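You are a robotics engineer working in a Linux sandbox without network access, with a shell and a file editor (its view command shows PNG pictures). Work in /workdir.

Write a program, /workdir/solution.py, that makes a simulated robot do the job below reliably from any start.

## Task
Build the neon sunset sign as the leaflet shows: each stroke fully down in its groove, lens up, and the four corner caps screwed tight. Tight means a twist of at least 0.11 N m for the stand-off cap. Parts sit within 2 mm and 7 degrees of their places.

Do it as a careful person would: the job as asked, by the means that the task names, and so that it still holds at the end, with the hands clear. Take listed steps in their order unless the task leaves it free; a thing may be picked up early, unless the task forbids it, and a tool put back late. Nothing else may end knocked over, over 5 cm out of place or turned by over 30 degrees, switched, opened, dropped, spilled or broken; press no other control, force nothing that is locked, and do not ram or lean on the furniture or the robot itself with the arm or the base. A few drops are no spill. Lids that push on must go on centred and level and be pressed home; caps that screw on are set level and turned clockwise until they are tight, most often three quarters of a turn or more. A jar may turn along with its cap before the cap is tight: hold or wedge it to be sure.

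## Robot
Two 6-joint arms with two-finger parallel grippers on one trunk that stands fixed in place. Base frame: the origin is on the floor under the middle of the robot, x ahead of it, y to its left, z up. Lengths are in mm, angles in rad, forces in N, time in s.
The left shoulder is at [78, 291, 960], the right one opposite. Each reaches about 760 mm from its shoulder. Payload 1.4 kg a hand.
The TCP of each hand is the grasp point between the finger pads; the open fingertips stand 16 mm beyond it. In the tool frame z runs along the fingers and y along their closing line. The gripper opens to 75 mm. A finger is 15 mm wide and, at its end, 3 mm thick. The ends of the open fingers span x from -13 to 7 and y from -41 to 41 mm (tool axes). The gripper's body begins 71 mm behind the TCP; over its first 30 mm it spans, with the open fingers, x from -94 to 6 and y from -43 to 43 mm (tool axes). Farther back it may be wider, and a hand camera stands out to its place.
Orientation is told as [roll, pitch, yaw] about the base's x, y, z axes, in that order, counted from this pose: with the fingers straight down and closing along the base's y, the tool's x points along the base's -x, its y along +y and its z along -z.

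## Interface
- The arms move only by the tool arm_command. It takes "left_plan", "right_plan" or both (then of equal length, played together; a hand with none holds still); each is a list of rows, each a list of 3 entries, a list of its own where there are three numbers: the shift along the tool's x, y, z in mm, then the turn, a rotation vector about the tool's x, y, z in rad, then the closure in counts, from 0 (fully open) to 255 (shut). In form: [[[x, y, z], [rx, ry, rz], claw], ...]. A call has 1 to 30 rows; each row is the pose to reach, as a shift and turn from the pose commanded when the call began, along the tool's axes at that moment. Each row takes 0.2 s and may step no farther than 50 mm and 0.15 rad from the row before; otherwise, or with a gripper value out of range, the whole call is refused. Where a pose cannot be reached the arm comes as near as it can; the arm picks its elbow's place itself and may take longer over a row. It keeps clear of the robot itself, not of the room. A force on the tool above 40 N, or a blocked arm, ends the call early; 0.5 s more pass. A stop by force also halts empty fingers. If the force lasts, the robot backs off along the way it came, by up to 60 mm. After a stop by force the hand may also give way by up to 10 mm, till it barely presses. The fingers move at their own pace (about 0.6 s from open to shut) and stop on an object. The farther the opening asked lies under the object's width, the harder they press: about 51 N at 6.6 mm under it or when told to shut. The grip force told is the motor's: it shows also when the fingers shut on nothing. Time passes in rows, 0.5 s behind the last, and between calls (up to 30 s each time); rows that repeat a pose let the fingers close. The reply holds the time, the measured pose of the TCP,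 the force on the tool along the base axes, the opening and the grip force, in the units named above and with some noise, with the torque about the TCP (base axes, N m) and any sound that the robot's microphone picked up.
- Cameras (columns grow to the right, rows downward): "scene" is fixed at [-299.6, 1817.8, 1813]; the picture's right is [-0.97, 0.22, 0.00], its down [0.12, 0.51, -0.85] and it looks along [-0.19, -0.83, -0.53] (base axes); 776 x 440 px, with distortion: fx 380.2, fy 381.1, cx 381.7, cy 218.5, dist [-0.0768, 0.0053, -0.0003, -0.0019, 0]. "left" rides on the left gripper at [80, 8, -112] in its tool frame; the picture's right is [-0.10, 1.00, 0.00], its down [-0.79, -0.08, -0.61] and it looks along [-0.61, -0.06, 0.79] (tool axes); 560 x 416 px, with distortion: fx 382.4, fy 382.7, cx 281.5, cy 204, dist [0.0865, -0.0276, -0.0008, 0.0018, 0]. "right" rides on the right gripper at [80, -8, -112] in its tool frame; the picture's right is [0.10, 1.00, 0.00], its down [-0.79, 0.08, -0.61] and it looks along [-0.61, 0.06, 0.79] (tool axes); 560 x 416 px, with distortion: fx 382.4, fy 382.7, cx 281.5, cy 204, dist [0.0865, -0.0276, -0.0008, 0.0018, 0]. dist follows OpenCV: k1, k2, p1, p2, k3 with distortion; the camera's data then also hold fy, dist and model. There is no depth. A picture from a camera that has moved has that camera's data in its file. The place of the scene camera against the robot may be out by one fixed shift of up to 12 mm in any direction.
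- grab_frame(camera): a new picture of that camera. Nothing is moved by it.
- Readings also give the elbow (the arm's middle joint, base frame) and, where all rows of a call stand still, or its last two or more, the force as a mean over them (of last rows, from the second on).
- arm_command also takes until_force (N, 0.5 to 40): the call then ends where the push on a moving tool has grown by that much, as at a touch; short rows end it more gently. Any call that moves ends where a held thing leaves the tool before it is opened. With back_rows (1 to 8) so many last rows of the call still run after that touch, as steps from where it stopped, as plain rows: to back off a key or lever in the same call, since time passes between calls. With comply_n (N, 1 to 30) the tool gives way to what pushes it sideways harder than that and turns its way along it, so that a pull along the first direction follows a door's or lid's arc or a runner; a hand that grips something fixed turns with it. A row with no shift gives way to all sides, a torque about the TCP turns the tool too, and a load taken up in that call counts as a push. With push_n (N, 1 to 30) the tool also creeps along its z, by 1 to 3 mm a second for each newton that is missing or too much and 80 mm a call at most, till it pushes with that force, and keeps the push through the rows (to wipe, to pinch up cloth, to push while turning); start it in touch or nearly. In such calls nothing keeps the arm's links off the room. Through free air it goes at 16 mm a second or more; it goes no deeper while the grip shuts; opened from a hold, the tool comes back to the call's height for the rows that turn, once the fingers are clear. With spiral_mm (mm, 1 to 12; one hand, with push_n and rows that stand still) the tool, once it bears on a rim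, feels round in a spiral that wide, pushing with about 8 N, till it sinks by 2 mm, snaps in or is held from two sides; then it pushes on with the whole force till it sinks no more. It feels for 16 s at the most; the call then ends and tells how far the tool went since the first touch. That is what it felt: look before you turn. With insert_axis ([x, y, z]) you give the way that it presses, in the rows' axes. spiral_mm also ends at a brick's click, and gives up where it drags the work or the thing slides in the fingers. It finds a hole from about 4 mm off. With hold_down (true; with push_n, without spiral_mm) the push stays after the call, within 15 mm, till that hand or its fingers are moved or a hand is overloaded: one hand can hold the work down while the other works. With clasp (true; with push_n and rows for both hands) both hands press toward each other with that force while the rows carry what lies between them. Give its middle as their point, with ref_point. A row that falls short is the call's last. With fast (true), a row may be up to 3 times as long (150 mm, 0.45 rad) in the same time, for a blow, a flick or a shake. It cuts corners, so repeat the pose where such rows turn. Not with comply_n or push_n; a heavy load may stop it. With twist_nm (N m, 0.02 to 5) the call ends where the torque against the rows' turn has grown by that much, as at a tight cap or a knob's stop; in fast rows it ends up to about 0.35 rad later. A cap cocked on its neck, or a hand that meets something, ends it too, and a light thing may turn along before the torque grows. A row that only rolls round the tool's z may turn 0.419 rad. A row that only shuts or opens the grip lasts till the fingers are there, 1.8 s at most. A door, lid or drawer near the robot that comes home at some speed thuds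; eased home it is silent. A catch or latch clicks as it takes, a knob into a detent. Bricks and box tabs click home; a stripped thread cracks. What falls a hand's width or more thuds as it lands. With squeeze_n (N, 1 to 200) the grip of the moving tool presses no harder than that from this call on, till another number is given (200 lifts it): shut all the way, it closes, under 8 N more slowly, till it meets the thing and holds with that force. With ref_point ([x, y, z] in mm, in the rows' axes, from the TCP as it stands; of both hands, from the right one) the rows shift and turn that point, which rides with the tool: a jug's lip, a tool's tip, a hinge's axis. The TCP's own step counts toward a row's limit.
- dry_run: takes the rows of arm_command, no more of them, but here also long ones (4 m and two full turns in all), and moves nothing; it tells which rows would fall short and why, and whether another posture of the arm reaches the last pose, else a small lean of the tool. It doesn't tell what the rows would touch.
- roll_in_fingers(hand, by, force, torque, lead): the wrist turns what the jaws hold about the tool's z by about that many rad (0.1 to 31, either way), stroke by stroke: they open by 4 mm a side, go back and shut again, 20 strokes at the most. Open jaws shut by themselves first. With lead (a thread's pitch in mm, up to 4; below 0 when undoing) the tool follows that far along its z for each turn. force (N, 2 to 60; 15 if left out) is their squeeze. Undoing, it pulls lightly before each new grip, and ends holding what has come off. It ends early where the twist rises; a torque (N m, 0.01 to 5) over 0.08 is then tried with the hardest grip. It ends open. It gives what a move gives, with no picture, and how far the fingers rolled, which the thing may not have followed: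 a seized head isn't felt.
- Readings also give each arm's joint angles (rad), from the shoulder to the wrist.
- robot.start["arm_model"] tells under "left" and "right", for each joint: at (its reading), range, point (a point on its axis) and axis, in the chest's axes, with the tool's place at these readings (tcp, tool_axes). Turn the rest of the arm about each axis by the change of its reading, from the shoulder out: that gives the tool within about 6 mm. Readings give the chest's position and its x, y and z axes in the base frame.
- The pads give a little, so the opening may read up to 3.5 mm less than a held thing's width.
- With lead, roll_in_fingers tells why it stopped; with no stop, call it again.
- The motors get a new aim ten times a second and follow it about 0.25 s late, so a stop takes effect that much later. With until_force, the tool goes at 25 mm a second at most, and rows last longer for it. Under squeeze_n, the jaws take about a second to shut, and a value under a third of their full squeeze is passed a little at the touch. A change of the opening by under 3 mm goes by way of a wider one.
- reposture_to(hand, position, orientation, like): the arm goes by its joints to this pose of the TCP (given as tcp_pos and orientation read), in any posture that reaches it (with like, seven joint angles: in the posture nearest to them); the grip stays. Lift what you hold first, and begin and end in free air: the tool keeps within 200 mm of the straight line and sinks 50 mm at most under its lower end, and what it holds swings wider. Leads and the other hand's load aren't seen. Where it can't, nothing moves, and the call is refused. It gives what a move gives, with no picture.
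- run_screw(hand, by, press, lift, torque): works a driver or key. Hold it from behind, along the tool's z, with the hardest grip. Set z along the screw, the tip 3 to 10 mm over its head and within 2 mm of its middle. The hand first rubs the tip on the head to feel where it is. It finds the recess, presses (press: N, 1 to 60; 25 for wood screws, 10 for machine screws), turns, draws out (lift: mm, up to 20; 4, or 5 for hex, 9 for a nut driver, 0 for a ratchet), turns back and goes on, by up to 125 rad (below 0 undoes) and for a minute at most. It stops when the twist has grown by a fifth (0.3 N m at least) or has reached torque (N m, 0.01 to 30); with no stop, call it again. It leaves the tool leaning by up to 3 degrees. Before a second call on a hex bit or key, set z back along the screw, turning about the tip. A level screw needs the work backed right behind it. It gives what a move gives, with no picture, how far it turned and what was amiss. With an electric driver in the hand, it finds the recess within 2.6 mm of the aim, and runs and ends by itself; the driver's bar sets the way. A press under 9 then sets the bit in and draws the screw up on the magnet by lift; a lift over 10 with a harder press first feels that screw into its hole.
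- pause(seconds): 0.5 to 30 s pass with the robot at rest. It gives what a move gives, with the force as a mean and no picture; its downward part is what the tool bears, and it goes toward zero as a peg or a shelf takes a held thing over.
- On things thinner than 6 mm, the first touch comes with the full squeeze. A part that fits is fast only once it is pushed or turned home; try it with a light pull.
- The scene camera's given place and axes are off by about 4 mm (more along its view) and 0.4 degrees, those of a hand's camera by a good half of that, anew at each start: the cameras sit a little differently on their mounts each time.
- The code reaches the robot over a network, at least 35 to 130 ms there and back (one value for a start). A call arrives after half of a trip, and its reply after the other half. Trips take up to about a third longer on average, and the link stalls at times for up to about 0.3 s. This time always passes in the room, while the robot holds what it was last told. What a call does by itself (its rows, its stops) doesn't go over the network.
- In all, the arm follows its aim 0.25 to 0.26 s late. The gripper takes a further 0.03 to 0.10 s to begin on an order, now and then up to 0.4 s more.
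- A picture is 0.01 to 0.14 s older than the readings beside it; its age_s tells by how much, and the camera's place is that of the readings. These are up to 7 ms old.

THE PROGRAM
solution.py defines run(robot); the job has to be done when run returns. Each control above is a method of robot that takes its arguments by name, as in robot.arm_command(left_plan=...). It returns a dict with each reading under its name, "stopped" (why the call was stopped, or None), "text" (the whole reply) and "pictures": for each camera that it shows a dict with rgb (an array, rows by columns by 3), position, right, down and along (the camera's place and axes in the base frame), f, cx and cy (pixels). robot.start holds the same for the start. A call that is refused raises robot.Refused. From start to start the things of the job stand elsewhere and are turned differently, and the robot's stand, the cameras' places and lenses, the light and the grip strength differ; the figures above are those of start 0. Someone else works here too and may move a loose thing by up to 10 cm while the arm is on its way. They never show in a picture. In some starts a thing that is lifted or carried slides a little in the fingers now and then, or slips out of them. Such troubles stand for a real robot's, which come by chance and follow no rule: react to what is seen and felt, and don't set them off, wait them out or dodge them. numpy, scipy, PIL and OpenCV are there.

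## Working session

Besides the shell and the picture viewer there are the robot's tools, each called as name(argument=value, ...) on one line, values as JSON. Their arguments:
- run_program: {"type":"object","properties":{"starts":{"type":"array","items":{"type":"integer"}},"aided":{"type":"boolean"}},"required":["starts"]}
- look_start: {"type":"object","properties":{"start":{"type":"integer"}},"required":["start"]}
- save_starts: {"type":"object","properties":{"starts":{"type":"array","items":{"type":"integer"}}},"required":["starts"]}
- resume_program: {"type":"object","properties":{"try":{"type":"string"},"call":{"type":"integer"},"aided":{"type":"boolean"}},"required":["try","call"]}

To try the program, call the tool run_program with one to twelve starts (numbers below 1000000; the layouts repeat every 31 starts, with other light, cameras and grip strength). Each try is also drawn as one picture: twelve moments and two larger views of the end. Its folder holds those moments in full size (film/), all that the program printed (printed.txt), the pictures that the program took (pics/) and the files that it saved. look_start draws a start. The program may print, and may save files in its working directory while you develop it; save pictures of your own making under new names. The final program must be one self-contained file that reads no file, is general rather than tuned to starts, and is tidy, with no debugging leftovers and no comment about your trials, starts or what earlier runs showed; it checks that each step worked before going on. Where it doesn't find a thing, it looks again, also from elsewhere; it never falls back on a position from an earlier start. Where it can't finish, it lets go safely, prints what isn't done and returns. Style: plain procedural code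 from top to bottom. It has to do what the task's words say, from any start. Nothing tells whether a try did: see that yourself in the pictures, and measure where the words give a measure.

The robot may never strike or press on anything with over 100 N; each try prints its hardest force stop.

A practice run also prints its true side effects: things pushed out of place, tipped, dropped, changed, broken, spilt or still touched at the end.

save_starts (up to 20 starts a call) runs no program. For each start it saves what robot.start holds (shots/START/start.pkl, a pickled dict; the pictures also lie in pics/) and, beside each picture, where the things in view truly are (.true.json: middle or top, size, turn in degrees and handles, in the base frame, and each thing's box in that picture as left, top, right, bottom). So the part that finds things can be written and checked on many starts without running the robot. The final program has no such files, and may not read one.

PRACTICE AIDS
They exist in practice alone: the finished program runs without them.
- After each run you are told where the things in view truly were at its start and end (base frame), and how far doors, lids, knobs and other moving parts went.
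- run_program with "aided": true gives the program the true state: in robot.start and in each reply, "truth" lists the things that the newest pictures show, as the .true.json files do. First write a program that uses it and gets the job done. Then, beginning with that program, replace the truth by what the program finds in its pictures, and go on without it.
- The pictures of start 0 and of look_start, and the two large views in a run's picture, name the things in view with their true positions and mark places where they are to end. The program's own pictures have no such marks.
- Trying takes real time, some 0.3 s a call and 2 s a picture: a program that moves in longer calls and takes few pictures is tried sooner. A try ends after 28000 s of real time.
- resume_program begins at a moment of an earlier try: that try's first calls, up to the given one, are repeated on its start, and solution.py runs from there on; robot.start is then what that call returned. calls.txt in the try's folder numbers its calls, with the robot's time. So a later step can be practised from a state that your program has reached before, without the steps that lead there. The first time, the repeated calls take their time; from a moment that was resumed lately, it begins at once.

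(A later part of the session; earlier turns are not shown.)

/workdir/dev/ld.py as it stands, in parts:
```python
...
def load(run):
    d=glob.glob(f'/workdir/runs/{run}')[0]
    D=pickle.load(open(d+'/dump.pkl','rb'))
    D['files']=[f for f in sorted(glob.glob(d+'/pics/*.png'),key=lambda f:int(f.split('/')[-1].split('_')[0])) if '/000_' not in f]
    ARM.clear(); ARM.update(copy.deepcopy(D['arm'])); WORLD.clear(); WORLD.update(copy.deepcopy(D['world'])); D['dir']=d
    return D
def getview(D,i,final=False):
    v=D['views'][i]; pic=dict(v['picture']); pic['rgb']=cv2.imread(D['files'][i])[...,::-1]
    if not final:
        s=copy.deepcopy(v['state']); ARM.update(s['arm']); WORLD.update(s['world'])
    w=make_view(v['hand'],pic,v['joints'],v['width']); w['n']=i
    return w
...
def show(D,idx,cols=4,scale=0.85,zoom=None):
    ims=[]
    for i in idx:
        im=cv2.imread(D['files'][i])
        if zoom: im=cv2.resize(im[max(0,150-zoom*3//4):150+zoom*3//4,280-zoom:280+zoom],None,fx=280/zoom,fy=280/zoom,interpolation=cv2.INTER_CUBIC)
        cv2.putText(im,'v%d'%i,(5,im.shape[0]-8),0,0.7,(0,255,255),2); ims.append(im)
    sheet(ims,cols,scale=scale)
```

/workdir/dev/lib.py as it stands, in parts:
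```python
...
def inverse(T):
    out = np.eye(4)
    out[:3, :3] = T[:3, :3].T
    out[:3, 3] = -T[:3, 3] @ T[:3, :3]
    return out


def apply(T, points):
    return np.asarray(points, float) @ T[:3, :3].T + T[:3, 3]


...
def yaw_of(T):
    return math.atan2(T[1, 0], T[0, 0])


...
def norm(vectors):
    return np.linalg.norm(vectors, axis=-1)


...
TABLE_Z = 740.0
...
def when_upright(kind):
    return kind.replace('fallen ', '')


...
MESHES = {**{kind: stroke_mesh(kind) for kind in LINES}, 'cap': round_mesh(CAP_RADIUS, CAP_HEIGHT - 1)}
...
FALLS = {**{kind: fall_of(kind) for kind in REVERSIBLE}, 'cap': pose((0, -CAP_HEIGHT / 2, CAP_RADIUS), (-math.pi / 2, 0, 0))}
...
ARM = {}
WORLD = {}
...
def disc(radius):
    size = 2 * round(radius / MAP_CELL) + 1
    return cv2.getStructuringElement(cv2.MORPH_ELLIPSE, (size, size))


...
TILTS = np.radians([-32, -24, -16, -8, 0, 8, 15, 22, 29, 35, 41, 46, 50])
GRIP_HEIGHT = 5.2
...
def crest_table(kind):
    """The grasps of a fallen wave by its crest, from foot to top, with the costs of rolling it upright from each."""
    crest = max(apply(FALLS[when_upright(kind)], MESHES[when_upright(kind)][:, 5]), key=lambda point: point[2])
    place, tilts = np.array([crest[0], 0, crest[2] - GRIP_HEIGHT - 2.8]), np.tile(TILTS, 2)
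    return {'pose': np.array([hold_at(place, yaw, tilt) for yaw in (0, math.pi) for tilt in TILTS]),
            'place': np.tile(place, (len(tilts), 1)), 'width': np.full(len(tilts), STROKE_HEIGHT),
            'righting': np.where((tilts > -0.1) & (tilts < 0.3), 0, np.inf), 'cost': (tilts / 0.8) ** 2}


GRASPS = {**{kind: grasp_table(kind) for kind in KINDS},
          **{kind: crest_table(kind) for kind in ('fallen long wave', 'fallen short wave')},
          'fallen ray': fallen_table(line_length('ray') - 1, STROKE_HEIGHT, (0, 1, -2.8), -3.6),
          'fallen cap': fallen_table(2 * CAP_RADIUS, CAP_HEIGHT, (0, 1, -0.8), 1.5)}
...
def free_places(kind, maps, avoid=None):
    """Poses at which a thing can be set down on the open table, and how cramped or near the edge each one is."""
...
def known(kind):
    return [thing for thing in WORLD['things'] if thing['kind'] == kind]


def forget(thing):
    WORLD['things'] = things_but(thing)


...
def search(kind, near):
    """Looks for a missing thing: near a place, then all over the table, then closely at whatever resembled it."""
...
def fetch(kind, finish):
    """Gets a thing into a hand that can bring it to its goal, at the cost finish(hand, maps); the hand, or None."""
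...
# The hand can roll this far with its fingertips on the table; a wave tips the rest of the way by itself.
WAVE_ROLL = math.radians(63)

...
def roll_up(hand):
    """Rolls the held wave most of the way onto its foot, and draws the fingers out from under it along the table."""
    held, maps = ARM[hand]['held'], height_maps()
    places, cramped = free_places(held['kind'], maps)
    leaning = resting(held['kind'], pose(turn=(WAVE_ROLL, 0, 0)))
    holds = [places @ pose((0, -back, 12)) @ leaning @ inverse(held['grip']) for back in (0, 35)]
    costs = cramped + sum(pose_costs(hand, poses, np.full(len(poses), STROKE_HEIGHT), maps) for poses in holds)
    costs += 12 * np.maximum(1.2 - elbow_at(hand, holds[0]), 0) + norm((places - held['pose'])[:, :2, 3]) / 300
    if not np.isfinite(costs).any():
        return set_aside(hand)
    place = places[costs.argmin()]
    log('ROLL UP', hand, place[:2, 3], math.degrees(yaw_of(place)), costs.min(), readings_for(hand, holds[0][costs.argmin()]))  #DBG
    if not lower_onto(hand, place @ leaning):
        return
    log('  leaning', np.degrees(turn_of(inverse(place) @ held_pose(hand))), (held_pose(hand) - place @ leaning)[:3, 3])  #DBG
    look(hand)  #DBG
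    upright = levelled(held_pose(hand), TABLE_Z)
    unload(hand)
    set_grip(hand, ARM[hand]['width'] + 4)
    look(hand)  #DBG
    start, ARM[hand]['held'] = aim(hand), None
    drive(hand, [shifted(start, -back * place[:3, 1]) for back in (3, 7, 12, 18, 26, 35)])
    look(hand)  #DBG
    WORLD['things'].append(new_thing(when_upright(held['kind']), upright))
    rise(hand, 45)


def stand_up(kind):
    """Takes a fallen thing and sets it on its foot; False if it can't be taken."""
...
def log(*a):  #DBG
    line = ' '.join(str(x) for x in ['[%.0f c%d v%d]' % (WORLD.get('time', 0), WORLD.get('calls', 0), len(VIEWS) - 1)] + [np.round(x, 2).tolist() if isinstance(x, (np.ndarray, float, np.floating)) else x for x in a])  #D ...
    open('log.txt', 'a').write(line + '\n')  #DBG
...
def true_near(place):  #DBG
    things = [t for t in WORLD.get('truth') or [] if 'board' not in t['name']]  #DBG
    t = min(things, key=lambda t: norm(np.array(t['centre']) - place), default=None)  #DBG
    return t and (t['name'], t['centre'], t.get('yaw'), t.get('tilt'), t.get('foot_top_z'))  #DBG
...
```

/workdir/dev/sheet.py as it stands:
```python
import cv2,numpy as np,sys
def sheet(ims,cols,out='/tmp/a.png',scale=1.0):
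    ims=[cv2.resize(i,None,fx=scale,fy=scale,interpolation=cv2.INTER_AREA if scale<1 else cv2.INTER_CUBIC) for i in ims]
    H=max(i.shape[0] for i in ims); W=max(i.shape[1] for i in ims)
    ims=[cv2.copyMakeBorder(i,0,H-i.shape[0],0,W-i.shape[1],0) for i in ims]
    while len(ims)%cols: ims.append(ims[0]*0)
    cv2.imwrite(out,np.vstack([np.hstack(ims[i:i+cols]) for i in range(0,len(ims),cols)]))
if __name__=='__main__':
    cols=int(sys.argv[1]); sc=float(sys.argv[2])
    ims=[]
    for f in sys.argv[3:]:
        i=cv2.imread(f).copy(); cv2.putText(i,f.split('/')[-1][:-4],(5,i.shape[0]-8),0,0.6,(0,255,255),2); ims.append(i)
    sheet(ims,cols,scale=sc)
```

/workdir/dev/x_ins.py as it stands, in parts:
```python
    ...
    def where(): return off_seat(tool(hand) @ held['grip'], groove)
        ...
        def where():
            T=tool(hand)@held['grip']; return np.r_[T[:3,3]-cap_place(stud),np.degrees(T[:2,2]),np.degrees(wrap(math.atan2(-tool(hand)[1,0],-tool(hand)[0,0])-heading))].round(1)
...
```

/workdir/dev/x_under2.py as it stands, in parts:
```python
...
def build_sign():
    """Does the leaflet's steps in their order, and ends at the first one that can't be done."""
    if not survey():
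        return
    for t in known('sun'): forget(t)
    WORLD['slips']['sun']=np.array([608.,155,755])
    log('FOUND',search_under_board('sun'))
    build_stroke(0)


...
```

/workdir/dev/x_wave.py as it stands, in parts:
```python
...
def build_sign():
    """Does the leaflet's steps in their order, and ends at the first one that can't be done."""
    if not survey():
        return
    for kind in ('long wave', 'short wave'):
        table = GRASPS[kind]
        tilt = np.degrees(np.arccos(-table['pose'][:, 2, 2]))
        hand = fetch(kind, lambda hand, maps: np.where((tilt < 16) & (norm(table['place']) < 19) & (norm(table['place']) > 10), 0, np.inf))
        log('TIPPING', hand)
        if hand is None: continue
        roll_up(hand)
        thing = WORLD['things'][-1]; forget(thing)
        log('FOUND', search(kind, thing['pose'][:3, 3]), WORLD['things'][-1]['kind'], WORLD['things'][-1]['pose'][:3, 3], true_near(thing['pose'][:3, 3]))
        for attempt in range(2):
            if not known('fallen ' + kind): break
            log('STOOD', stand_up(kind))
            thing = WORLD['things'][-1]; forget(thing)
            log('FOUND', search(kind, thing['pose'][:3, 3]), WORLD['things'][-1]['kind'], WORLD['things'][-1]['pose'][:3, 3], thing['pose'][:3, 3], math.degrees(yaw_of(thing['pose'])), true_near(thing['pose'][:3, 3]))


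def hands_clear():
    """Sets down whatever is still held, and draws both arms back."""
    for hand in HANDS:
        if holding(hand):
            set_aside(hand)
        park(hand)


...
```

```bash
cd /workdir/dev; python - <<'E'
def sub(f,a,b,n=1):
    s=open('src/'+f).read(); assert s.count(a)==n,(f,a,s.count(a)); open('src/'+f,'w').write(s.replace(a,b))
sub('p5_plan.py',"""    crest = max(apply(FALLS[when_upright(kind)], MESHES[when_upright(kind)][:, 5]), key=lambda point: point[2])
""","""    crest = max(MESHES[kind][4:-4, 5], key=lambda point: point[2])
""")
E
./mk.sh x_wave.py; python -c "
from lib import *
np.set_printoptions(suppress=True,precision=2)
for k in ('fallen long wave','fallen short wave'): print(GRASPS[k]['place'][0], MESHES[k][:,5,2].round(1))
import pickle
L=pickle.load(open('layouts.pkl','rb'))
for s in range(31):
    print(s,L[s]['board'][:2,3].round(),[(k[0],T[:2,3].round().tolist()) for k,T in L[s]['things'] if 'wave' in k])
"
```

```text
[-17.71   0.     2.22] [ 3.6  4.8  5.8  6.9  7.8  8.6  9.3  9.8 10.1 10.2 10.2  9.9  9.5  9.
  8.4  7.8  7.1  6.4  5.8  5.2  4.7  4.3  4.1  4.   4.1  4.4  4.9  5.6
  6.4  7.4  8.4  9.5 10.6]
[-12.88   0.     0.24] [3.6 4.8 5.8 6.8 7.5 8.  8.2 8.2 7.9 7.4 6.8 6.1 5.4 4.8 4.4 4.1 4.  4.2
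 4.7 5.5 6.4 7.5 8.6]
0 [501. -30.] [('s', [505.0, -304.0]), ('s', [627.0, 257.0]), ('l', [438.0, 417.0]), ('l', [338.0, 225.0]), ('l', [652.0, -369.0])]
1 [478.  55.] [('s', [318.0, 213.0]), ('s', [270.0, -171.0]), ('l', [391.0, 486.0]), ('l', [348.0, 320.0]), ('l', [280.0, -413.0])]
2 [462. -12.] [('s', [331.0, -412.0]), ('s', [234.0, 401.0]), ('l', [594.0, 281.0]), ('l', [322.0, 421.0]), ('l', [420.0, -324.0])]
3 [483. -62.] [('s', [432.0, -272.0]), ('s', [682.0, 260.0]), ('l', [338.0, 266.0]), ('l', [422.0, -315.0]), ('l', [297.0, 178.0])]
4 [423. -86.] [('s', [267.0, 419.0]), ('s', [323.0, -451.0]), ('l', [345.0, 191.0]), ('l', [249.0, -356.0]), ('l', [602.0, 173.0])]
5 [399. -70.] [('s', [284.0, -304.0]), ('s', [543.0, 395.0]), ('l', [279.0, 235.0]), ('l', [408.0, 288.0]), ('l', [260.0, -408.0])]
6 [ 513. -114.] [('s', [521.0, 226.0]), ('s', [338.0, -465.0]), ('l', [541.0, -503.0]), ('l', [349.0, 309.0]), ('l', [335.0, -34.0])]
7 [485. -66.] [('s', [293.0, -428.0]), ('s', [470.0, 249.0]), ('l', [416.0, 182.0]), ('l', [471.0, 365.0]), ('l', [347.0, -321.0])]
8 [ 537. -160.] [('s', [360.0, 249.0]), ('s', [521.0, -408.0]), ('l', [454.0, 282.0]), ('l', [688.0, 293.0]), ('l', [367.0, -505.0])]
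9 [474.  30.] [('s', [239.0, 273.0]), ('s', [277.0, -206.0]), ('l', [307.0, 302.0]), ('l', [628.0, -277.0]), ('l', [630.0, 380.0])]
10 [497. -22.] [('s', [365.0, 199.0]), ('s', [332.0, -286.0]), ('l', [305.0, 425.0]), ('l', [398.0, -431.0]), ('l', [668.0, 367.0])]
11 [592.   7.] [('s', [559.0, 417.0]), ('s', [464.0, -212.0]), ('l', [619.0, -231.0]), ('l', [424.0, 422.0]), ('l', [351.0, 520.0])]
12 [604. -57.] [('s', [435.0, -468.0]), ('s', [665.0, 349.0]), ('l', [492.0, 280.0]), ('l', [533.0, -389.0]), ('l', [401.0, 134.0])]
13 [ 406. -118.] [('s', [286.0, 107.0]), ('s', [608.0, -468.0]), ('l', [312.0, -478.0]), ('l', [465.0, 270.0]), ('l', [284.0, 342.0])]
14 [357.  97.] [('s', [411.0, 382.0]), ('s', [198.0, -57.0]), ('l', [223.0, 410.0]), ('l', [280.0, -273.0]), ('l', [525.0, 146.0])]
15 [532. -27.] [('s', [487.0, 190.0]), ('s', [591.0, -444.0]), ('l', [501.0, 271.0]), ('l', [411.0, 285.0]), ('l', [429.0, -348.0])]
16 [ 533. -101.] [('s', [342.0, -506.0]), ('s', [352.0, 17.0]), ('l', [475.0, 234.0]), ('l', [330.0, 277.0]), ('l', [522.0, -438.0])]
17 [532. -49.] [('s', [757.0, 187.0]), ('s', [350.0, -230.0]), ('l', [485.0, 346.0]), ('l', [401.0, -311.0]), ('l', [306.0, 296.0])]
18 [426. -62.] [('s', [243.0, 291.0]), ('s', [371.0, -449.0]), ('l', [504.0, 313.0]), ('l', [437.0, 172.0]), ('l', [277.0, -356.0])]
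19 [528. -56.] [('s', [416.0, -244.0]), ('s', [562.0, 301.0]), ('l', [513.0, 179.0]), ('l', [392.0, 282.0]), ('l', [472.0, -373.0])]
20 [532. -61.] [('s', [397.0, 179.0]), ('s', [431.0, -364.0]), ('l', [713.0, -74.0]), ('l', [530.0, 305.0]), ('l', [349.0, 316.0])]
21 [504.  58.] [('s', [568.0, -321.0]), ('s', [577.0, 432.0]), ('l', [380.0, 310.0]), ('l', [608.0, -154.0]), ('l', [740.0, 417.0])]
22 [453.   2.] [('s', [369.0, -317.0]), ('s', [218.0, 387.0]), ('l', [340.0, 303.0]), ('l', [566.0, -304.0]), ('l', [587.0, 432.0])]
23 [421. -81.] [('s', [275.0, -408.0]), ('s', [421.0, 350.0]), ('l', [634.0, 328.0]), ('l', [414.0, 165.0]), ('l', [732.0, -436.0])]
24 [ 473. -123.] [('s', [309.0, -475.0]), ('s', [298.0, 210.0]), ('l', [550.0, 241.0]), ('l', [481.0, 157.0]), ('l', [656.0, -395.0])]
25 [433.  42.] [('s', [457.0, 304.0]), ('s', [278.0, -17.0]), ('l', [342.0, 438.0]), ('l', [252.0, 473.0]), ('l', [280.0, -350.0])]
26 [545.  35.] [('s', [566.0, -224.0]), ('s', [343.0, 341.0]), ('l', [436.0, 410.0]), ('l', [617.0, 457.0]), ('l', [352.0, -223.0])]
27 [535.  21.] [('s', [552.0, -331.0]), ('s', [650.0, 250.0]), ('l', [430.0, -203.0]), ('l', [310.0, 238.0]), ('l', [363.0, 355.0])]
28 [536.  43.] [('s', [412.0, -340.0]), ('s', [552.0, 451.0]), ('l', [482.0, 289.0]), ('l', [375.0, -189.0]), ('l', [533.0, 384.0])]
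29 [ 472. -118.] [('s', [361.0, -472.0]), ('s', [345.0, 113.0]), ('l', [280.0, 68.0]), ('l', [457.0, 113.0]), ('l', [526.0, -383.0])]
30 [443.  43.] [('s', [317.0, 436.0]), ('s', [601.0, -214.0]), ('l', [440.0, 412.0]), ('l', [400.0, 510.0]), ('l', [442.0, -334.0])]
```

run_program(starts=[10,22], aided=true)

```text
start 10: the program ran to its end; ended at 296 s after 174 calls; force stops 0; side effects: none; picture: runs/040_start10/film.png
truly, at the start (base frame, mm): grooved backboard middle [492.0, -21.0, 760.0], turned -85.0 degrees; neon sun middle [436.0, 254.0, 748.0], turned -87.0 degrees; neon ray middle [419.0, 329.0, 748.0], turned 18.0 degrees; neon ray middle [526.0, 327.0, 748.0], turned -45.0 degrees; neon ray middle [422.0, -381.0, 748.0], turned -155.0 degrees; neon ray middle [372.0, -233.0, 748.0], turned 83.0 degrees; neon hull middle [595.0, -387.0, 748.0], turned 128.0 degrees; neon mainsail middle [590.0, 235.0, 748.0], turned 5.0 degrees; neon jib middle [543.0, -266.0, 748.0], turned 76.0 degrees; long neon wave middle [303.0, 428.0, 748.0], turned -5.0 degrees; long neon wave middle [393.0, -432.0, 748.0], turned 21.0 degrees; long neon wave middle [666.0, 369.0, 748.0], turned 3.0 degrees; short neon wave middle [327.0, -286.0, 748.0], turned -116.0 degrees; short neon wave middle [364.0, 203.0, 748.0], turned -159.0 degrees; neon gull middle [428.0, -251.0, 748.0], turned -105.0 degrees; neon gull middle [458.0, 404.0, 748.0], turned -153.0 degrees
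truly, at the end (base frame, mm): grooved backboard middle [407.0, -14.0, 760.0], turned -86.0 degrees; neon sun middle [436.0, 254.0, 748.0], turned -87.0 degrees; neon ray middle [419.0, 329.0, 748.0], turned 18.0 degrees; neon ray middle [421.0, -384.0, 748.0], turned -155.0 degrees; neon ray middle [372.0, -233.0, 748.0], turned 83.0 degrees; neon ray middle [617.0, -236.0, 748.0], turned 176.0 degrees; neon hull middle [595.0, -387.0, 748.0], turned 128.0 degrees; neon mainsail middle [590.0, 235.0, 748.0], turned 5.0 degrees; neon jib middle [543.0, -266.0, 748.0], turned 76.0 degrees; long neon wave middle [303.0, 428.0, 748.0], turned -5.0 degrees; long neon wave middle [406.0, -316.0, 748.0], turned -19.0 degrees; long neon wave middle [666.0, 369.0, 748.0], turned 3.0 degrees; short neon wave middle [327.0, -286.0, 748.0], turned -116.0 degrees; short neon wave middle [364.0, 203.0, 748.0], turned -159.0 degrees; neon gull middle [461.0, -297.0, 750.0], turned -73.0 degrees; neon gull middle [458.0, 404.0, 748.0], turned -153.0 degrees
Not done: stroke 1 (sun), stroke 2 (ray), stroke 3 (ray), stroke 4 (ray), stroke 5 (ray), stroke 6 (ray), stroke 7 (hull), stroke 8 (mainsail), stroke 9 (jib), stroke 10 (long wave), stroke 11 (long wave), stroke 12 (long wave), stroke 13 (short wave), stroke 14 (short wave), stroke 15 (gull), stroke 16 (gull), cap 1, cap 2, cap 3, cap 4

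start 22: the program ran to its end; ended at 259 s after 159 calls; force stops 0; side effects: none; picture: runs/040_start22/film.png
truly, at the start (base frame, mm): grooved backboard middle [464.0, 0.0, 760.0], turned -84.0 degrees; neon sun middle [517.0, 374.0, 748.0], turned -97.0 degrees; neon ray middle [342.0, 220.0, 748.0], turned -178.0 degrees; neon ray middle [641.0, 232.0, 748.0], turned 0.0 degrees; neon ray middle [239.0, -78.0, 748.0], turned -53.0 degrees; neon ray middle [299.0, -228.0, 748.0], turned 46.0 degrees; neon ray middle [281.0, -309.0, 748.0], turned -96.0 degrees; neon hull middle [687.0, -366.0, 748.0], turned -28.0 degrees; neon mainsail middle [488.0, 266.0, 748.0], turned 14.0 degrees; long neon wave middle [354.0, 302.0, 748.0], turned -6.0 degrees; long neon wave middle [575.0, -309.0, 748.0], turned 49.0 degrees; long neon wave middle [602.0, 429.0, 748.0], turned 35.0 degrees; short neon wave middle [377.0, -322.0, 748.0], turned -12.0 degrees; neon gull middle [481.0, -343.0, 748.0], turned 58.0 degrees; neon gull middle [436.0, 407.0, 748.0], turned -36.0 degrees; stand-off cap middle [296.0, 241.0, 747.0], turned 179.0 degrees
truly, at the end (base frame, mm): grooved backboard middle [425.0, -3.0, 760.0], turned -94.0 degrees; neon sun middle [517.0, 374.0, 748.0], turned -97.0 degrees; neon ray middle [299.0, -228.0, 748.0], turned 46.0 degrees; neon ray middle [281.0, -309.0, 748.0], turned -96.0 degrees; neon hull middle [687.0, -366.0, 748.0], turned -28.0 degrees; neon mainsail middle [488.0, 266.0, 748.0], turned 14.0 degrees; neon jib middle [267.0, -386.0, 748.0], turned -111.0 degrees; long neon wave middle [382.0, 324.0, 747.0], turned 18.0 degrees; long neon wave middle [575.0, -309.0, 748.0], turned 49.0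 degrees; long neon wave middle [602.0, 429.0, 748.0], turned 35.0 degrees; short neon wave middle [377.0, -322.0, 748.0], turned -12.0 degrees; neon gull middle [481.0, -343.0, 748.0], turned 58.0 degrees; neon gull middle [438.0, 408.0, 748.0], turned -36.0 degrees; stand-off cap middle [342.0, -246.0, 747.0], turned -9.0 degrees; stand-off cap middle [460.0, -226.0, 747.0], turned -141.0 degrees; folded teal t-shirt middle [411.0, 669.0, 750.0], turned -90.0 degrees
Setting a fallen long wave upright.
Setting a fallen long wave upright.
Not done: stroke 1 (sun), stroke 2 (ray), stroke 3 (ray), stroke 4 (ray), stroke 5 (ray), stroke 6 (ray), stroke 7 (hull), stroke 8 (mainsail), stroke 9 (jib), stroke 10 (long wave), stroke 11 (long wave), stroke 12 (long wave), stroke 13 (short wave), stroke 14 (short wave), stroke 15 (gull), stroke 16 (gull), cap 1, cap 2, cap 3, cap 4
```

```bash
cd /workdir/dev; for s in 10 22; do echo == $s; grep -v "settle\|calm\|  board\|shown" ../runs/040_start$s/log.txt | sed -n '/PLAN/,$p' | cut -c1-260 | head -90; done
```

```text
== 10
[119 c80 v33] PLAN long wave ('right', 1.0, [397.0, -434.0, 740.0], 'tilt', 8, 'skew', 0, '')
[131 c82 v34]   refit long wave [3.02, 1.58, -0.56] 0.59 53 0.71 0.65
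[131 c82 v34]   rival 1.26
[134 c84 v35]   refit long wave [-0.1, -1.39, -0.56] -0.38 46 0.66 0.7
[134 c84 v35]   rival 1.25
[138 c87 v35] closed 7.6 52.0 level 738.88 miss [-1.98, -1.17, 0.66]
[138 c88 v36]   grip ([-0.3, -0.0, -0.0], 0.34, 1.09) ([-1.0, 0.0, -0.2], 0.73, 0.72)
[138 c88 v36] TIPPING right
[138 c88 v36] ROLL UP right [412.0, -320.0] -20.0 1.57 [-0.52, 0.88, 1.85, 0.47, 0.49, -0.23]
[142 c90 v37]   grip ([-0.3, 0.1, -0.0], 0.28, 1.16) ([-0.7, 0.2, -0.4], 0.55, 0.86)
[144 c91 v37] DOWN long wave [0.81, 0.1, -1.03]
[144 c91 v37]   leaning [63.01, -0.24, -0.15] [0.81, 0.1, -1.03]
[151 c98 v40] SEARCH long wave [412.81, -319.9, 740.0]
[154 c100 v41]   take_in long wave [('long wave', [413.0, -316.0, 740.0], 0.67)]
[154 c100 v41] FOUND True long wave [412.77, -316.33, 740.0] ('long neon wave', [406.0, -316.0, 748.0], -19.0, 0, [740.0, 755.0])
[154 c100 v41] PLAN short wave None
[160 c103 v42]   locate (710, 0.95, [495.9, -20.7, 769.8], -85.2, 0.1) [([492.0, -21.0], -85.0)]
[160 c103 v42] ARRANGE [495.87, -20.68] -85.17 [415.87, -20.68] -85.17
[160 c103 v42] AWAY cap [295.41, 144.36] [412.0, 448.0]
[171 c106 v43]   refit cap [1.58, -0.96, -0.13] 0.0 38 0.95 0.41
[173 c108 v44]   refit cap [0.71, 0.71, 0.32] -0.0 14 0.35 1.1
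[176 c110 v44] closed 21.4 52.0 level 740.19 miss [-0.26, 0.62, 0.13]
[176 c111 v45]   grip ([-0.1, 0.1, -0.0], 0.53, 0.78) ([-0.3, 0.1, -0.0], 0.52, 0.82)
[180 c113 v46]   grip ([-0.1, 0.1, -0.0], 0.52, 0.81) ([0.1, 0.1, 0.0], 0.55, 0.76)
[182 c114 v46] DOWN cap [-0.49, -0.51, -1.06]
[187 c117 v46] AWAY cap [301.9, 12.08] [508.0, -320.0]
[195 c120 v47]   refit cap [-0.51, -1.52, -0.21] 0.0 40 1.0 0.35
[197 c122 v48]   refit cap [-0.14, -0.06, 0.12] -0.0 29 0.72 0.69
[200 c124 v48] closed 21.7 51.8 level 739.91 miss [-0.09, 0.95, 1.81]
[200 c125 v49]   grip ([0.1, 0.1, 0.0], 0.71, 0.67) ([0.0, 0.1, 0.0], 0.68, 0.65)
[208 c128 v50]   grip ([0.1, 0.0, -0.0], 0.59, 0.83) ([-0.1, 0.0, -0.0], 0.79, 0.57)
[210 c129 v50] DOWN cap [-0.04, -0.12, -0.54]
[214 c132 v50] AWAY cap [282.45, -148.86] [508.0, 256.0]
[227 c136 v51]   refit cap [2.08, 3.17, 0.26] 0.0 34 0.85 0.54
[230 c139 v52]   refit cap [1.21, 1.4, 0.19] 0.0 32 0.8 0.45
[234 c142 v52] closed 21.2 52.3 level 740.45 miss [0.05, 1.13, 1.13]
[234 c143 v53]   grip ([0.1, 0.1, 0.0], 1.0, 0.33) ([0.0, 0.1, 0.0], 1.0, 0.34)
[239 c145 v54]   grip ([0.2, -0.0, 0.0], 0.0, 1.5) ([1.8, 0.0, 0.2], 0.9, 0.45)
[241 c146 v54] DOWN cap [-2.13, 0.67, 1.62]
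[246 c149 v54] PULL 0 left [-75.0, 0.0, 0.0] tilt 0
[255 c154 v55]   pulled 5.1 [-81.24, 0.67, -0.07] [4.6, -0.6, 2.6]
[255 c154 v55]   foreseen [436.26, 0.0] -76.01
[263 c159 v56]   locate (593, 0.95, [438.8, -1.0, 769.9], -76.0, 0.1) [([435.0, 1.0], -76.0)]
[263 c159 v56] PULL 3 right [-44.37, -39.89, 0.0] tilt 22
[281 c167 v57]   pulled 5.1 [-50.88, -40.56, -0.38] [3.1, 4.3, 3.7]
[281 c167 v57]   foreseen [411.35, -19.32] -86.06
[291 c173 v58]   locate (654, 0.97, [410.6, -14.1, 769.8], -85.9, 0.2) [([407.0, -14.0], -86.0)]
[291 c173 v58] PLAN short wave None
[291 c173 v58] TIPPING None
== 22
[128 c82 v33] PLAN long wave ('left', 1.0, [338.0, 306.0, 740.0], 'tilt', 0, 'skew', 0, '')
[138 c84 v34]   refit long wave [3.76, -2.53, -0.44] 0.04 60 1.0 0.37
[140 c86 v35]   refit long wave [0.24, -0.32, -0.38] -0.14 48 0.67 0.72
[140 c86 v35]   rival 1.3
[143 c88 v35] closed 7.9 50.4 level 739.18 miss [-0.17, 0.83, 0.89]
[143 c89 v36]   grip ([0.2, -0.8, 0.0], 0.45, 1.03) ([0.8, -0.8, 0.1], 0.57, 0.93)
[143 c89 v36] TIPPING left
[143 c89 v36] ROLL UP left [340.0, 352.0] 0.0 1.21 [0.31, 0.93, 1.77, 0.93, 2.56, 0.8]
[147 c91 v37]   grip ([-0.1, -0.5, -0.0], 0.47, 0.95) ([-0.2, -0.5, -0.0], 0.49, 0.95)
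[149 c92 v37] TEXT the left forearm leant on something, up to 5 N
[149 c92 v37] DOWN long wave [1.93, -1.16, -0.9]
[149 c92 v37]   leaning [62.92, -0.04, 0.2] [1.93, -1.16, -0.9]
[154 c97 v39] TEXT the left forearm leant on something, up to 6 N
[156 c99 v40] SEARCH long wave [341.93, 350.84, 740.0]
[160 c101 v41]   take_in long wave [('fallen long wave', [341.0, 338.0, 740.0], 0.76)]
[160 c101 v41] FOUND True fallen long wave [341.4, 338.26, 740.0] ('long neon wave', [354.0, 337.0, 747.0], 5.0, 90, [735.0, 760.0])
[164 c103 v42]   fallen [1.17, 0.25] ('long neon wave', [354.0, 337.0, 747.0], 5.0, 90, [735.0, 760.0])
[164 c103 v42] PLAN fallen long wave ('left', 0.3, [342.0, 343.0, 740.0], 'tilt', 0, 'skew', 0, '')
[168 c105 v43]   refit fallen long wave [-0.64, -5.39, 0.8] -2.7 47 0.72 0.67
[168 c105 v43]   rival 1.22
[171 c107 v44]   refit fallen long wave [-1.08, -0.18, 1.16] -0.28 64 0.9 0.55
[174 c109 v44] closed 14.3 49.9 level 742.18 miss [0.54, 0.28, 0.06]
[174 c110 v45]   grip ([-0.0, -0.1, -0.0], 0.7, 0.76) ([-0.1, 0.0, -0.5], 0.73, 0.71)
[174 c110 v45] ROLL UP left [364.0, 328.0] -160.0 1.15 [-0.61, 0.98, 1.71, 0.87, 0.51, -0.5]
[178 c112 v46]   grip ([0.0, -0.1, -0.0], 0.59, 0.83) ([0.0, -0.0, -0.5], 0.73, 0.7)
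[180 c113 v46] TEXT the left forearm leant on something, up to 9 N
[180 c113 v46] DOWN fallen long wave [5.34, 4.35, 4.39]
[180 c113 v46]   leaning [62.55, 1.62, -1.25] [5.34, 4.35, 4.39]
[182 c115 v47] TEXT the left forearm leant on something, up to 9 N
[185 c118 v48] TEXT the left forearm leant on something, up to 5 N
[187 c120 v49] STOOD True
[187 c120 v49] SEARCH long wave [369.34, 332.35, 740.0]
[191 c122 v50]   take_in long wave [('fallen long wave', [372.0, 328.0, 740.0], 0.86)]
[191 c122 v50] FOUND True fallen long wave [372.4, 327.82, 740.0] [369.34, 332.35, 740.0] -160.22 ('long neon wave', [385.0, 327.0, 747.0], 20.0, 90, [735.0, 760.0])
[194 c124 v51]   fallen [0.3, 1.14] ('long neon wave', [385.0, 327.0, 747.0], 20.0, 90, [735.0, 760.0])
[194 c124 v51] PLAN fallen long wave ('left', 0.2, [373.0, 328.0, 741.0], 'tilt', 0, 'skew', 0, '')
[199 c126 v52]   refit fallen long wave [-1.07, -0.64, 0.83] -0.5 50 0.81 0.66
[199 c126 v52]   rival 1.2
[201 c128 v53]   refit fallen long wave [-0.88, -0.52, 0.91] 0.17 56 0.81 0.53
[204 c130 v53] closed 14.3 49.7 level 742.32 miss [-0.4, -0.76, -0.04]
[204 c131 v54]   grip ([-0.1, -0.2, -0.0], 0.78, 0.63) ([-0.3, -0.2, -0.8], 1.0, 0.47)
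[204 c131 v54] ROLL UP left [364.0, 328.0] -160.0 1.08 [-0.61, 0.98, 1.71, 0.86, 0.52, -0.49]
[209 c133 v55]   grip ([0.0, -0.3, -0.0], 0.78, 0.6) ([-0.1, -0.3, -0.7], 0.98, 0.46)
[210 c134 v55] TEXT the left forearm leant on something, up to 4 N
[210 c134 v55] DOWN fallen long wave [2.58, 2.09, 2.49]
[210 c134 v55]   leaning [63.11, 0.4, -0.38] [2.58, 2.09, 2.49]
[213 c136 v56] TEXT the left forearm leant on something, up to 4 N
[216 c139 v57] TEXT the left forearm leant on something, up to 9 N
[218 c141 v58] TEXT the left forearm leant on something, up to 5 N
[218 c141 v58] STOOD True
[218 c141 v58] SEARCH long wave [366.58, 330.09, 740.0]
[221 c143 v59]   take_in long wave [('fallen long wave', [369.0, 324.0, 740.0], 0.89)]
[221 c143 v59] FOUND True fallen long wave [369.2, 324.44, 740.0] [366.58, 330.09, 740.0] -160.11 ('long neon wave', [382.0, 324.0, 747.0], 18.0, 90, [735.0, 760.0])
[221 c143 v59] PLAN short wave None
[226 c146 v60]   locate (679, 0.97, [452.3, 0.6, 769.8], -83.7, 0.0) [([464.0, -1.0], -84.0)]
[226 c146 v60] ARRANGE [452.31, 0.58] -83.74 [412.31, 0.58] -91.74
[226 c146 v60] PULL 1 right [-61.89, 13.52, 0.0] tilt 0
[243 c152 v61]   pulled 5.0 [-68.47, 14.15, 0.1] [4.9, -0.6, 2.9]
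[243 c152 v61]   foreseen [411.49, -2.64] -93.9
[254 c158 v62]   locate (588, 0.98, [413.0, -0.2, 769.9], -93.6, 0.1) [([425.0, -3.0], -94.0)]
[254 c158 v62] PLAN short wave None
[254 c158 v62] TIPPING None
```

```bash
cd /workdir/dev; ls ../runs/040_start22/film ../runs/040_start22 | head -40; python -c "
from ld import *
D=load('040_start22'); show(D,[37,38,39,40,46,47,48,49,55,56,57,58],4,0.62)
for tag,r,a in D['trace']:
    if 146<r['t']<157 or 177<r['t']<188 or 208<r['t']<219: print(r['t'],r['left_tcp_pos'],r['left_force'],r['left_joint angles'],r['left_elbow'],r['left_width'])
"
```

```text
../runs/040_start22:
calls.txt
dump.pkl
film
film.png
log.txt
pics
printed.txt
solution.py

../runs/040_start22/film:
00_0s.png
01_18s.png
02_33s.png
03_52s.png
04_74s.png
05_93s.png
06_107s.png
07_138s.png
08_169s.png
09_201s.png
10_225s.png
11_259s.png
147.3 [352.4, 334.1, 764.7] [-1.8, 0.7, 0.1] [0.307, 0.929, 0.0, 1.787, 0.92, 2.552, 0.792] [282.7, 229.0, 1115.7] 7.9
149.1 [355.9, 332.0, 752.5] [-0.7, 0.9, 2.0] [0.311, 0.979, 0.0, 1.752, 0.913, 2.553, 0.806] [286.9, 230.2, 1105.8] 7.9
151.3 [356.0, 332.3, 753.0] [1.9, -1.5, 0.0] [0.309, 0.977, 0.0, 1.754, 0.915, 2.553, 0.805] [286.5, 228.4, 1106.9] 7.9
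152.6 [356.3, 332.9, 752.6] [2.2, -1.3, 0.7] [0.307, 0.977, 0.0, 1.754, 0.909, 2.553, 0.798] [289.3, 229.0, 1110.2] 11.9
154.5 [359.0, 295.0, 755.1] [-3.1, 3.9, 2.8] [0.401, 1.021, 0.0, 1.642, 1.068, 2.501, 0.935] [285.8, 205.4, 1099.2] 11.9
156.2 [359.5, 295.6, 801.2] [0.8, -0.8, -1.5] [0.4, 0.901, 0.0, 1.655, 1.183, 2.503, 0.934] [269.3, 210.9, 1123.2] 11.9
178.1 [377.8, 358.6, 768.0] [-1.1, -1.3, 0.8] [-0.609, 0.979, 0.0, 1.71, 0.866, 0.524, -0.499] [256.4, 438.3, 1106.2] 14.3
179.9 [384.4, 362.8, 762.6] [-1.3, -1.6, 3.5] [-0.609, 0.997, 0.0, 1.691, 0.841, 0.513, -0.511] [256.5, 435.5, 1104.9] 14.3
182.0 [384.9, 363.4, 762.1] [-0.4, 0.6, -0.3] [-0.607, 0.991, 0.0, 1.691, 0.834, 0.522, -0.511] [259.9, 439.4, 1105.6] 14.3
183.3 [384.6, 363.5, 761.7] [-0.8, -0.6, 0.9] [-0.609, 0.993, 0.0, 1.691, 0.834, 0.522, -0.513] [259.9, 439.4, 1105.6] 18.4
185.2 [377.2, 396.1, 765.4] [-1.3, -5.1, 4.5] [-0.686, 1.031, 0.0, 1.581, 1.004, 0.562, -0.653] [250.7, 456.3, 1094.6] 18.4
187.0 [378.9, 395.1, 811.5] [1.6, 2.1, -1.7] [-0.681, 0.915, 0.0, 1.59, 1.11, 0.56, -0.649] [239.7, 444.9, 1121.1] 18.4
208.7 [379.3, 358.4, 768.4] [-0.4, -0.9, 0.1] [-0.606, 0.974, 0.0, 1.714, 0.852, 0.524, -0.485] [254.4, 436.9, 1109.4] 14.3
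210.5 [382.8, 361.2, 760.0] [-0.4, -1.3, 4.4] [-0.609, 1.012, 0.0, 1.682, 0.852, 0.515, -0.501] [259.7, 438.3, 1098.6] 14.3
212.6 [383.6, 361.4, 760.9] [1.5, 0.4, 0.2] [-0.607, 1.009, 0.0, 1.681, 0.853, 0.515, -0.501] [258.2, 439.4, 1100.2] 14.3
213.9 [384.4, 360.5, 765.6] [0.1, -0.2, 1.4] [-0.607, 0.998, 0.0, 1.686, 0.859, 0.506, -0.499] [258.8, 438.1, 1100.1] 18.1
215.8 [380.0, 396.7, 764.4] [0.8, -2.8, 1.8] [-0.682, 1.045, 0.0, 1.56, 1.011, 0.562, -0.641] [251.4, 457.4, 1089.3] 18.1
217.5 [381.2, 395.7, 809.5] [2.2, 2.3, -2.0] [-0.679, 0.93, 0.0, 1.569, 1.119, 0.56, -0.641] [239.7, 446.7, 1118.3] 18.1
```

View /workdir/runs/040_start22/film.png

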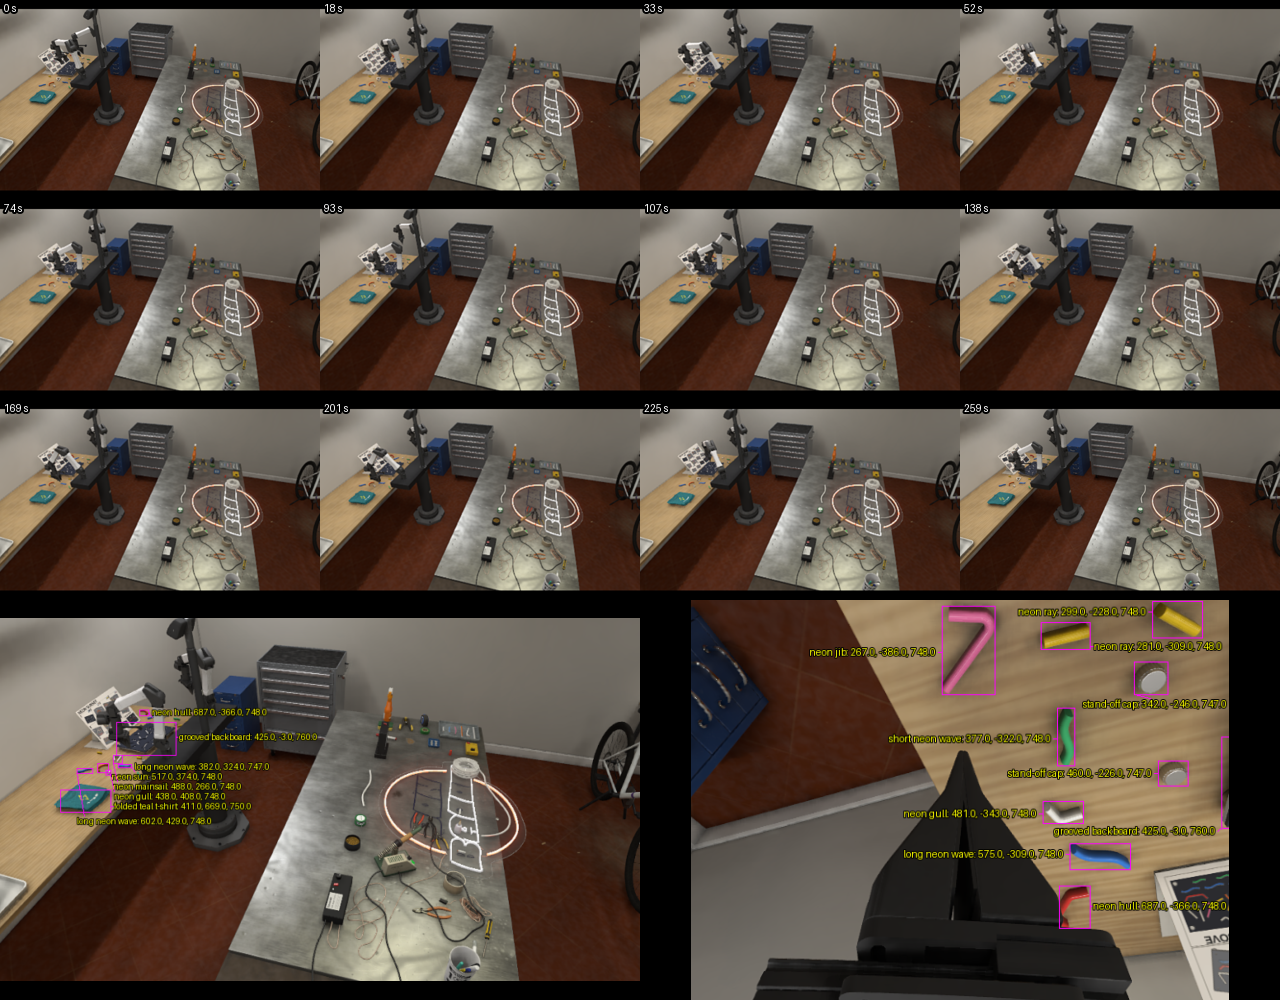

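View /tmp/a.png

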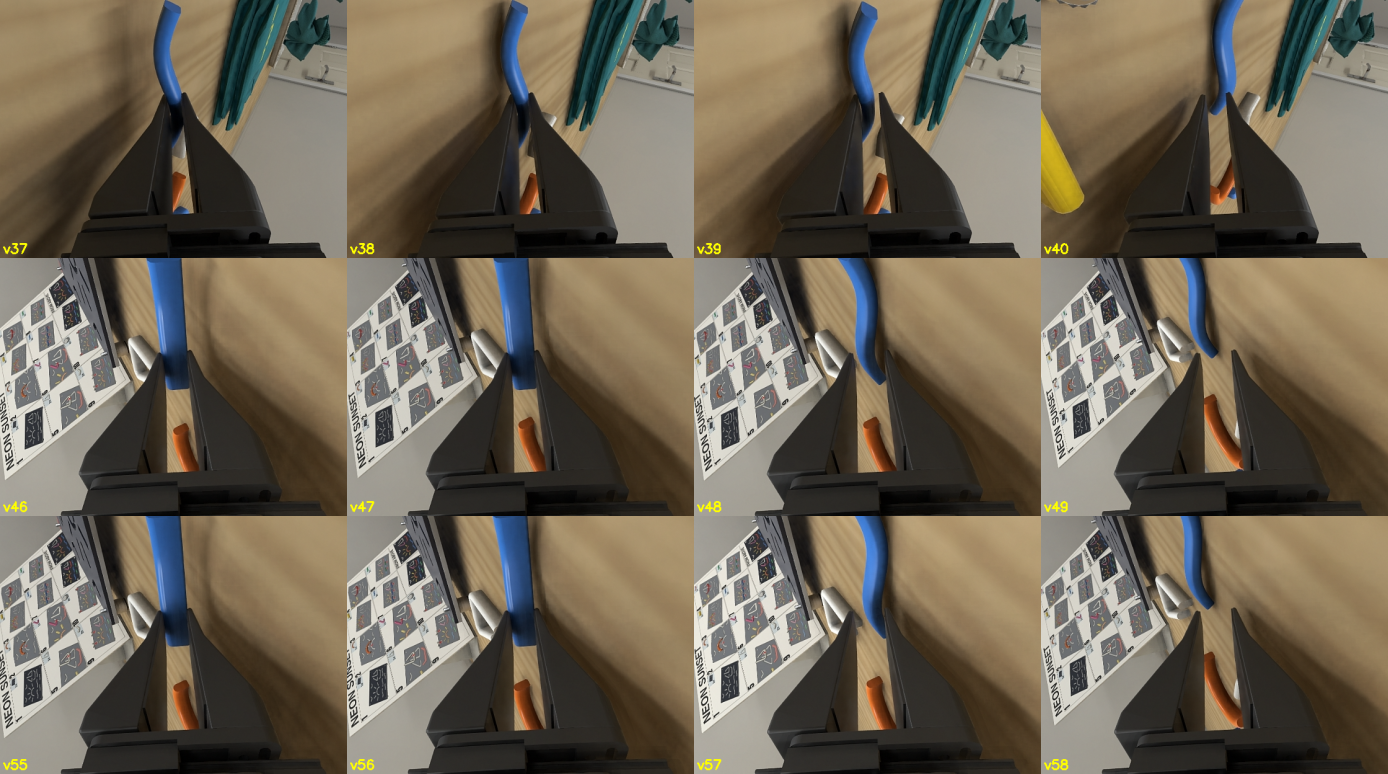

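```bash
cd /workdir/dev; python - <<'E'
def sub(f,a,b,n=1):
    s=open(f).read(); assert s.count(a)==n,(f,a,s.count(a)); open(f,'w').write(s.replace(a,b))
sub('src/p7_c_board.py',"math.radians(63)","math.radians(59)")
sub('src/p7_c_board.py',"""    places, cramped = free_places(held['kind'], maps)
""","""    places, cramped = free_places(held['kind'], maps)
    # Rolled this far, the hand's body nearly touches the table, so nothing may lie under it.
    maps = maps[0], cv2.dilate(maps[1] + 30 * np.float32(maps[1] > TABLE_Z), disc(12))
""")
sub('src/p5_plan.py',"np.where((tilts > -0.1) & (tilts < 0.3), 0, np.inf), 'cost': (tilts / 0.8) ** 2}","np.where((tilts > 0.2) & (tilts < 0.55), 5 * np.abs(tilts - 0.38), np.inf), 'cost': (tilts / 0.8) ** 2}")
sub('src/p5_plan.py',"crest[2] - GRIP_HEIGHT - 2.8","crest[2] - GRIP_HEIGHT - 2.5")
open('x_wave_body.txt','w').write('''    for kind in ('long wave', 'short wave'):
        table = GRASPS[kind]
        tilt = np.degrees(np.arccos(-table['pose'][:, 2, 2])) * np.sign(-table['pose'][:, 2, 0])
        good = np.isclose(np.abs(tilt), 22) & (np.tile(TILTS, len(tilt) // len(TILTS)) > 0) & (norm(table['place']) < 3)
        for attempt in range(2):
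            hand = fetch(kind, lambda hand, maps: np.where(good, 0, np.inf))
            log('TIPPING', hand)
            if hand is None: break
            roll_up(hand)
            thing = WORLD['things'][-1]; forget(thing)
            log('FOUND', search(kind, thing['pose'][:3, 3]), WORLD['things'][-1]['kind'], WORLD['things'][-1]['pose'][:3, 3], true_near(thing['pose'][:3, 3]))
            if known('fallen ' + kind): break
        for attempt in range(2):
            if not known('fallen ' + kind): break
            log('STOOD', stand_up(kind))
            thing = WORLD['things'][-1]; forget(thing)
            log('FOUND', search(kind, thing['pose'][:3, 3]), WORLD['things'][-1]['kind'], WORLD['things'][-1]['pose'][:3, 3], thing['pose'][:3, 3], math.degrees(yaw_of(thing['pose'])), true_near(thing['pose'][:3, 3]))
''')
s=open('/workdir/dev/x_under2.py').read()
a=s.index("    for t in known('sun')"); b=s.index("\n\ndef hands_clear")
open('/workdir/dev/x_wave.py','w').write(s[:a]+open('/workdir/dev/x_wave_body.txt').read()+s[b:])
E
./mk.sh x_wave.py; python - <<'E'
from lib import *
for kind in ('long wave','short wave'):
    table=GRASPS[kind]
    tilt = np.degrees(np.arccos(-table['pose'][:, 2, 2])) * np.sign(-table['pose'][:, 2, 0])
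    good = np.isclose(np.abs(tilt), 22) & (np.tile(TILTS, len(tilt) // len(TILTS)) > 0) & (norm(table['place']) < 3)
    print(good.sum(), np.unique(table['place'].round(),axis=0))
import ld
D=ld.load('040_start22'); v=ld.getview(D,54); 
import lib
lib.lower_onto=lambda *a:False
import time; t=time.time()
held=ARM['left']['held']
for g in np.nonzero(np.isfinite(GRASPS['fallen long wave']['righting']))[0]:
    held['grasp']=g; held['grip']=inverse(GRASPS['fallen long wave']['pose'][g]); roll_up('left')
print(time.time()-t)
E
```

```text
2 [[-29.  -4.   0.]
 [-23.  -5.   0.]
 [-17.  -5.   0.]
 [-11.  -4.   0.]
 [ -6.  -2.   0.]
 [  0.   0.   0.]
 [  6.   2.   0.]
 [ 11.   4.   0.]
 [ 17.   5.   0.]
 [ 23.   5.   0.]
 [ 29.   4.   0.]]
2 [[-6. -2.  0.]
 [-0. -0.  0.]
 [ 6.  2.  0.]]
ROLL UP left [268.0, 448.0] 40.0 2.35 [-0.02, 0.81, 2.04, 0.82, 2.49, 0.84]
ROLL UP left [292.0, 448.0] 40.0 1.6 [0.02, 0.81, 2.05, 0.73, 2.55, 0.79]
ROLL UP left [292.0, 448.0] 40.0 1.81 [0.07, 0.75, 2.17, 0.54, 2.62, 0.71]
ROLL UP left [388.0, 328.0] -140.0 1.82 [-0.63, 0.66, 2.47, -0.6, 0.61, 0.52]
ROLL UP left [388.0, 304.0] -140.0 3.25 [-0.54, 0.68, 2.67, -1.06, 0.74, 0.75]
1.1654353141784668
```

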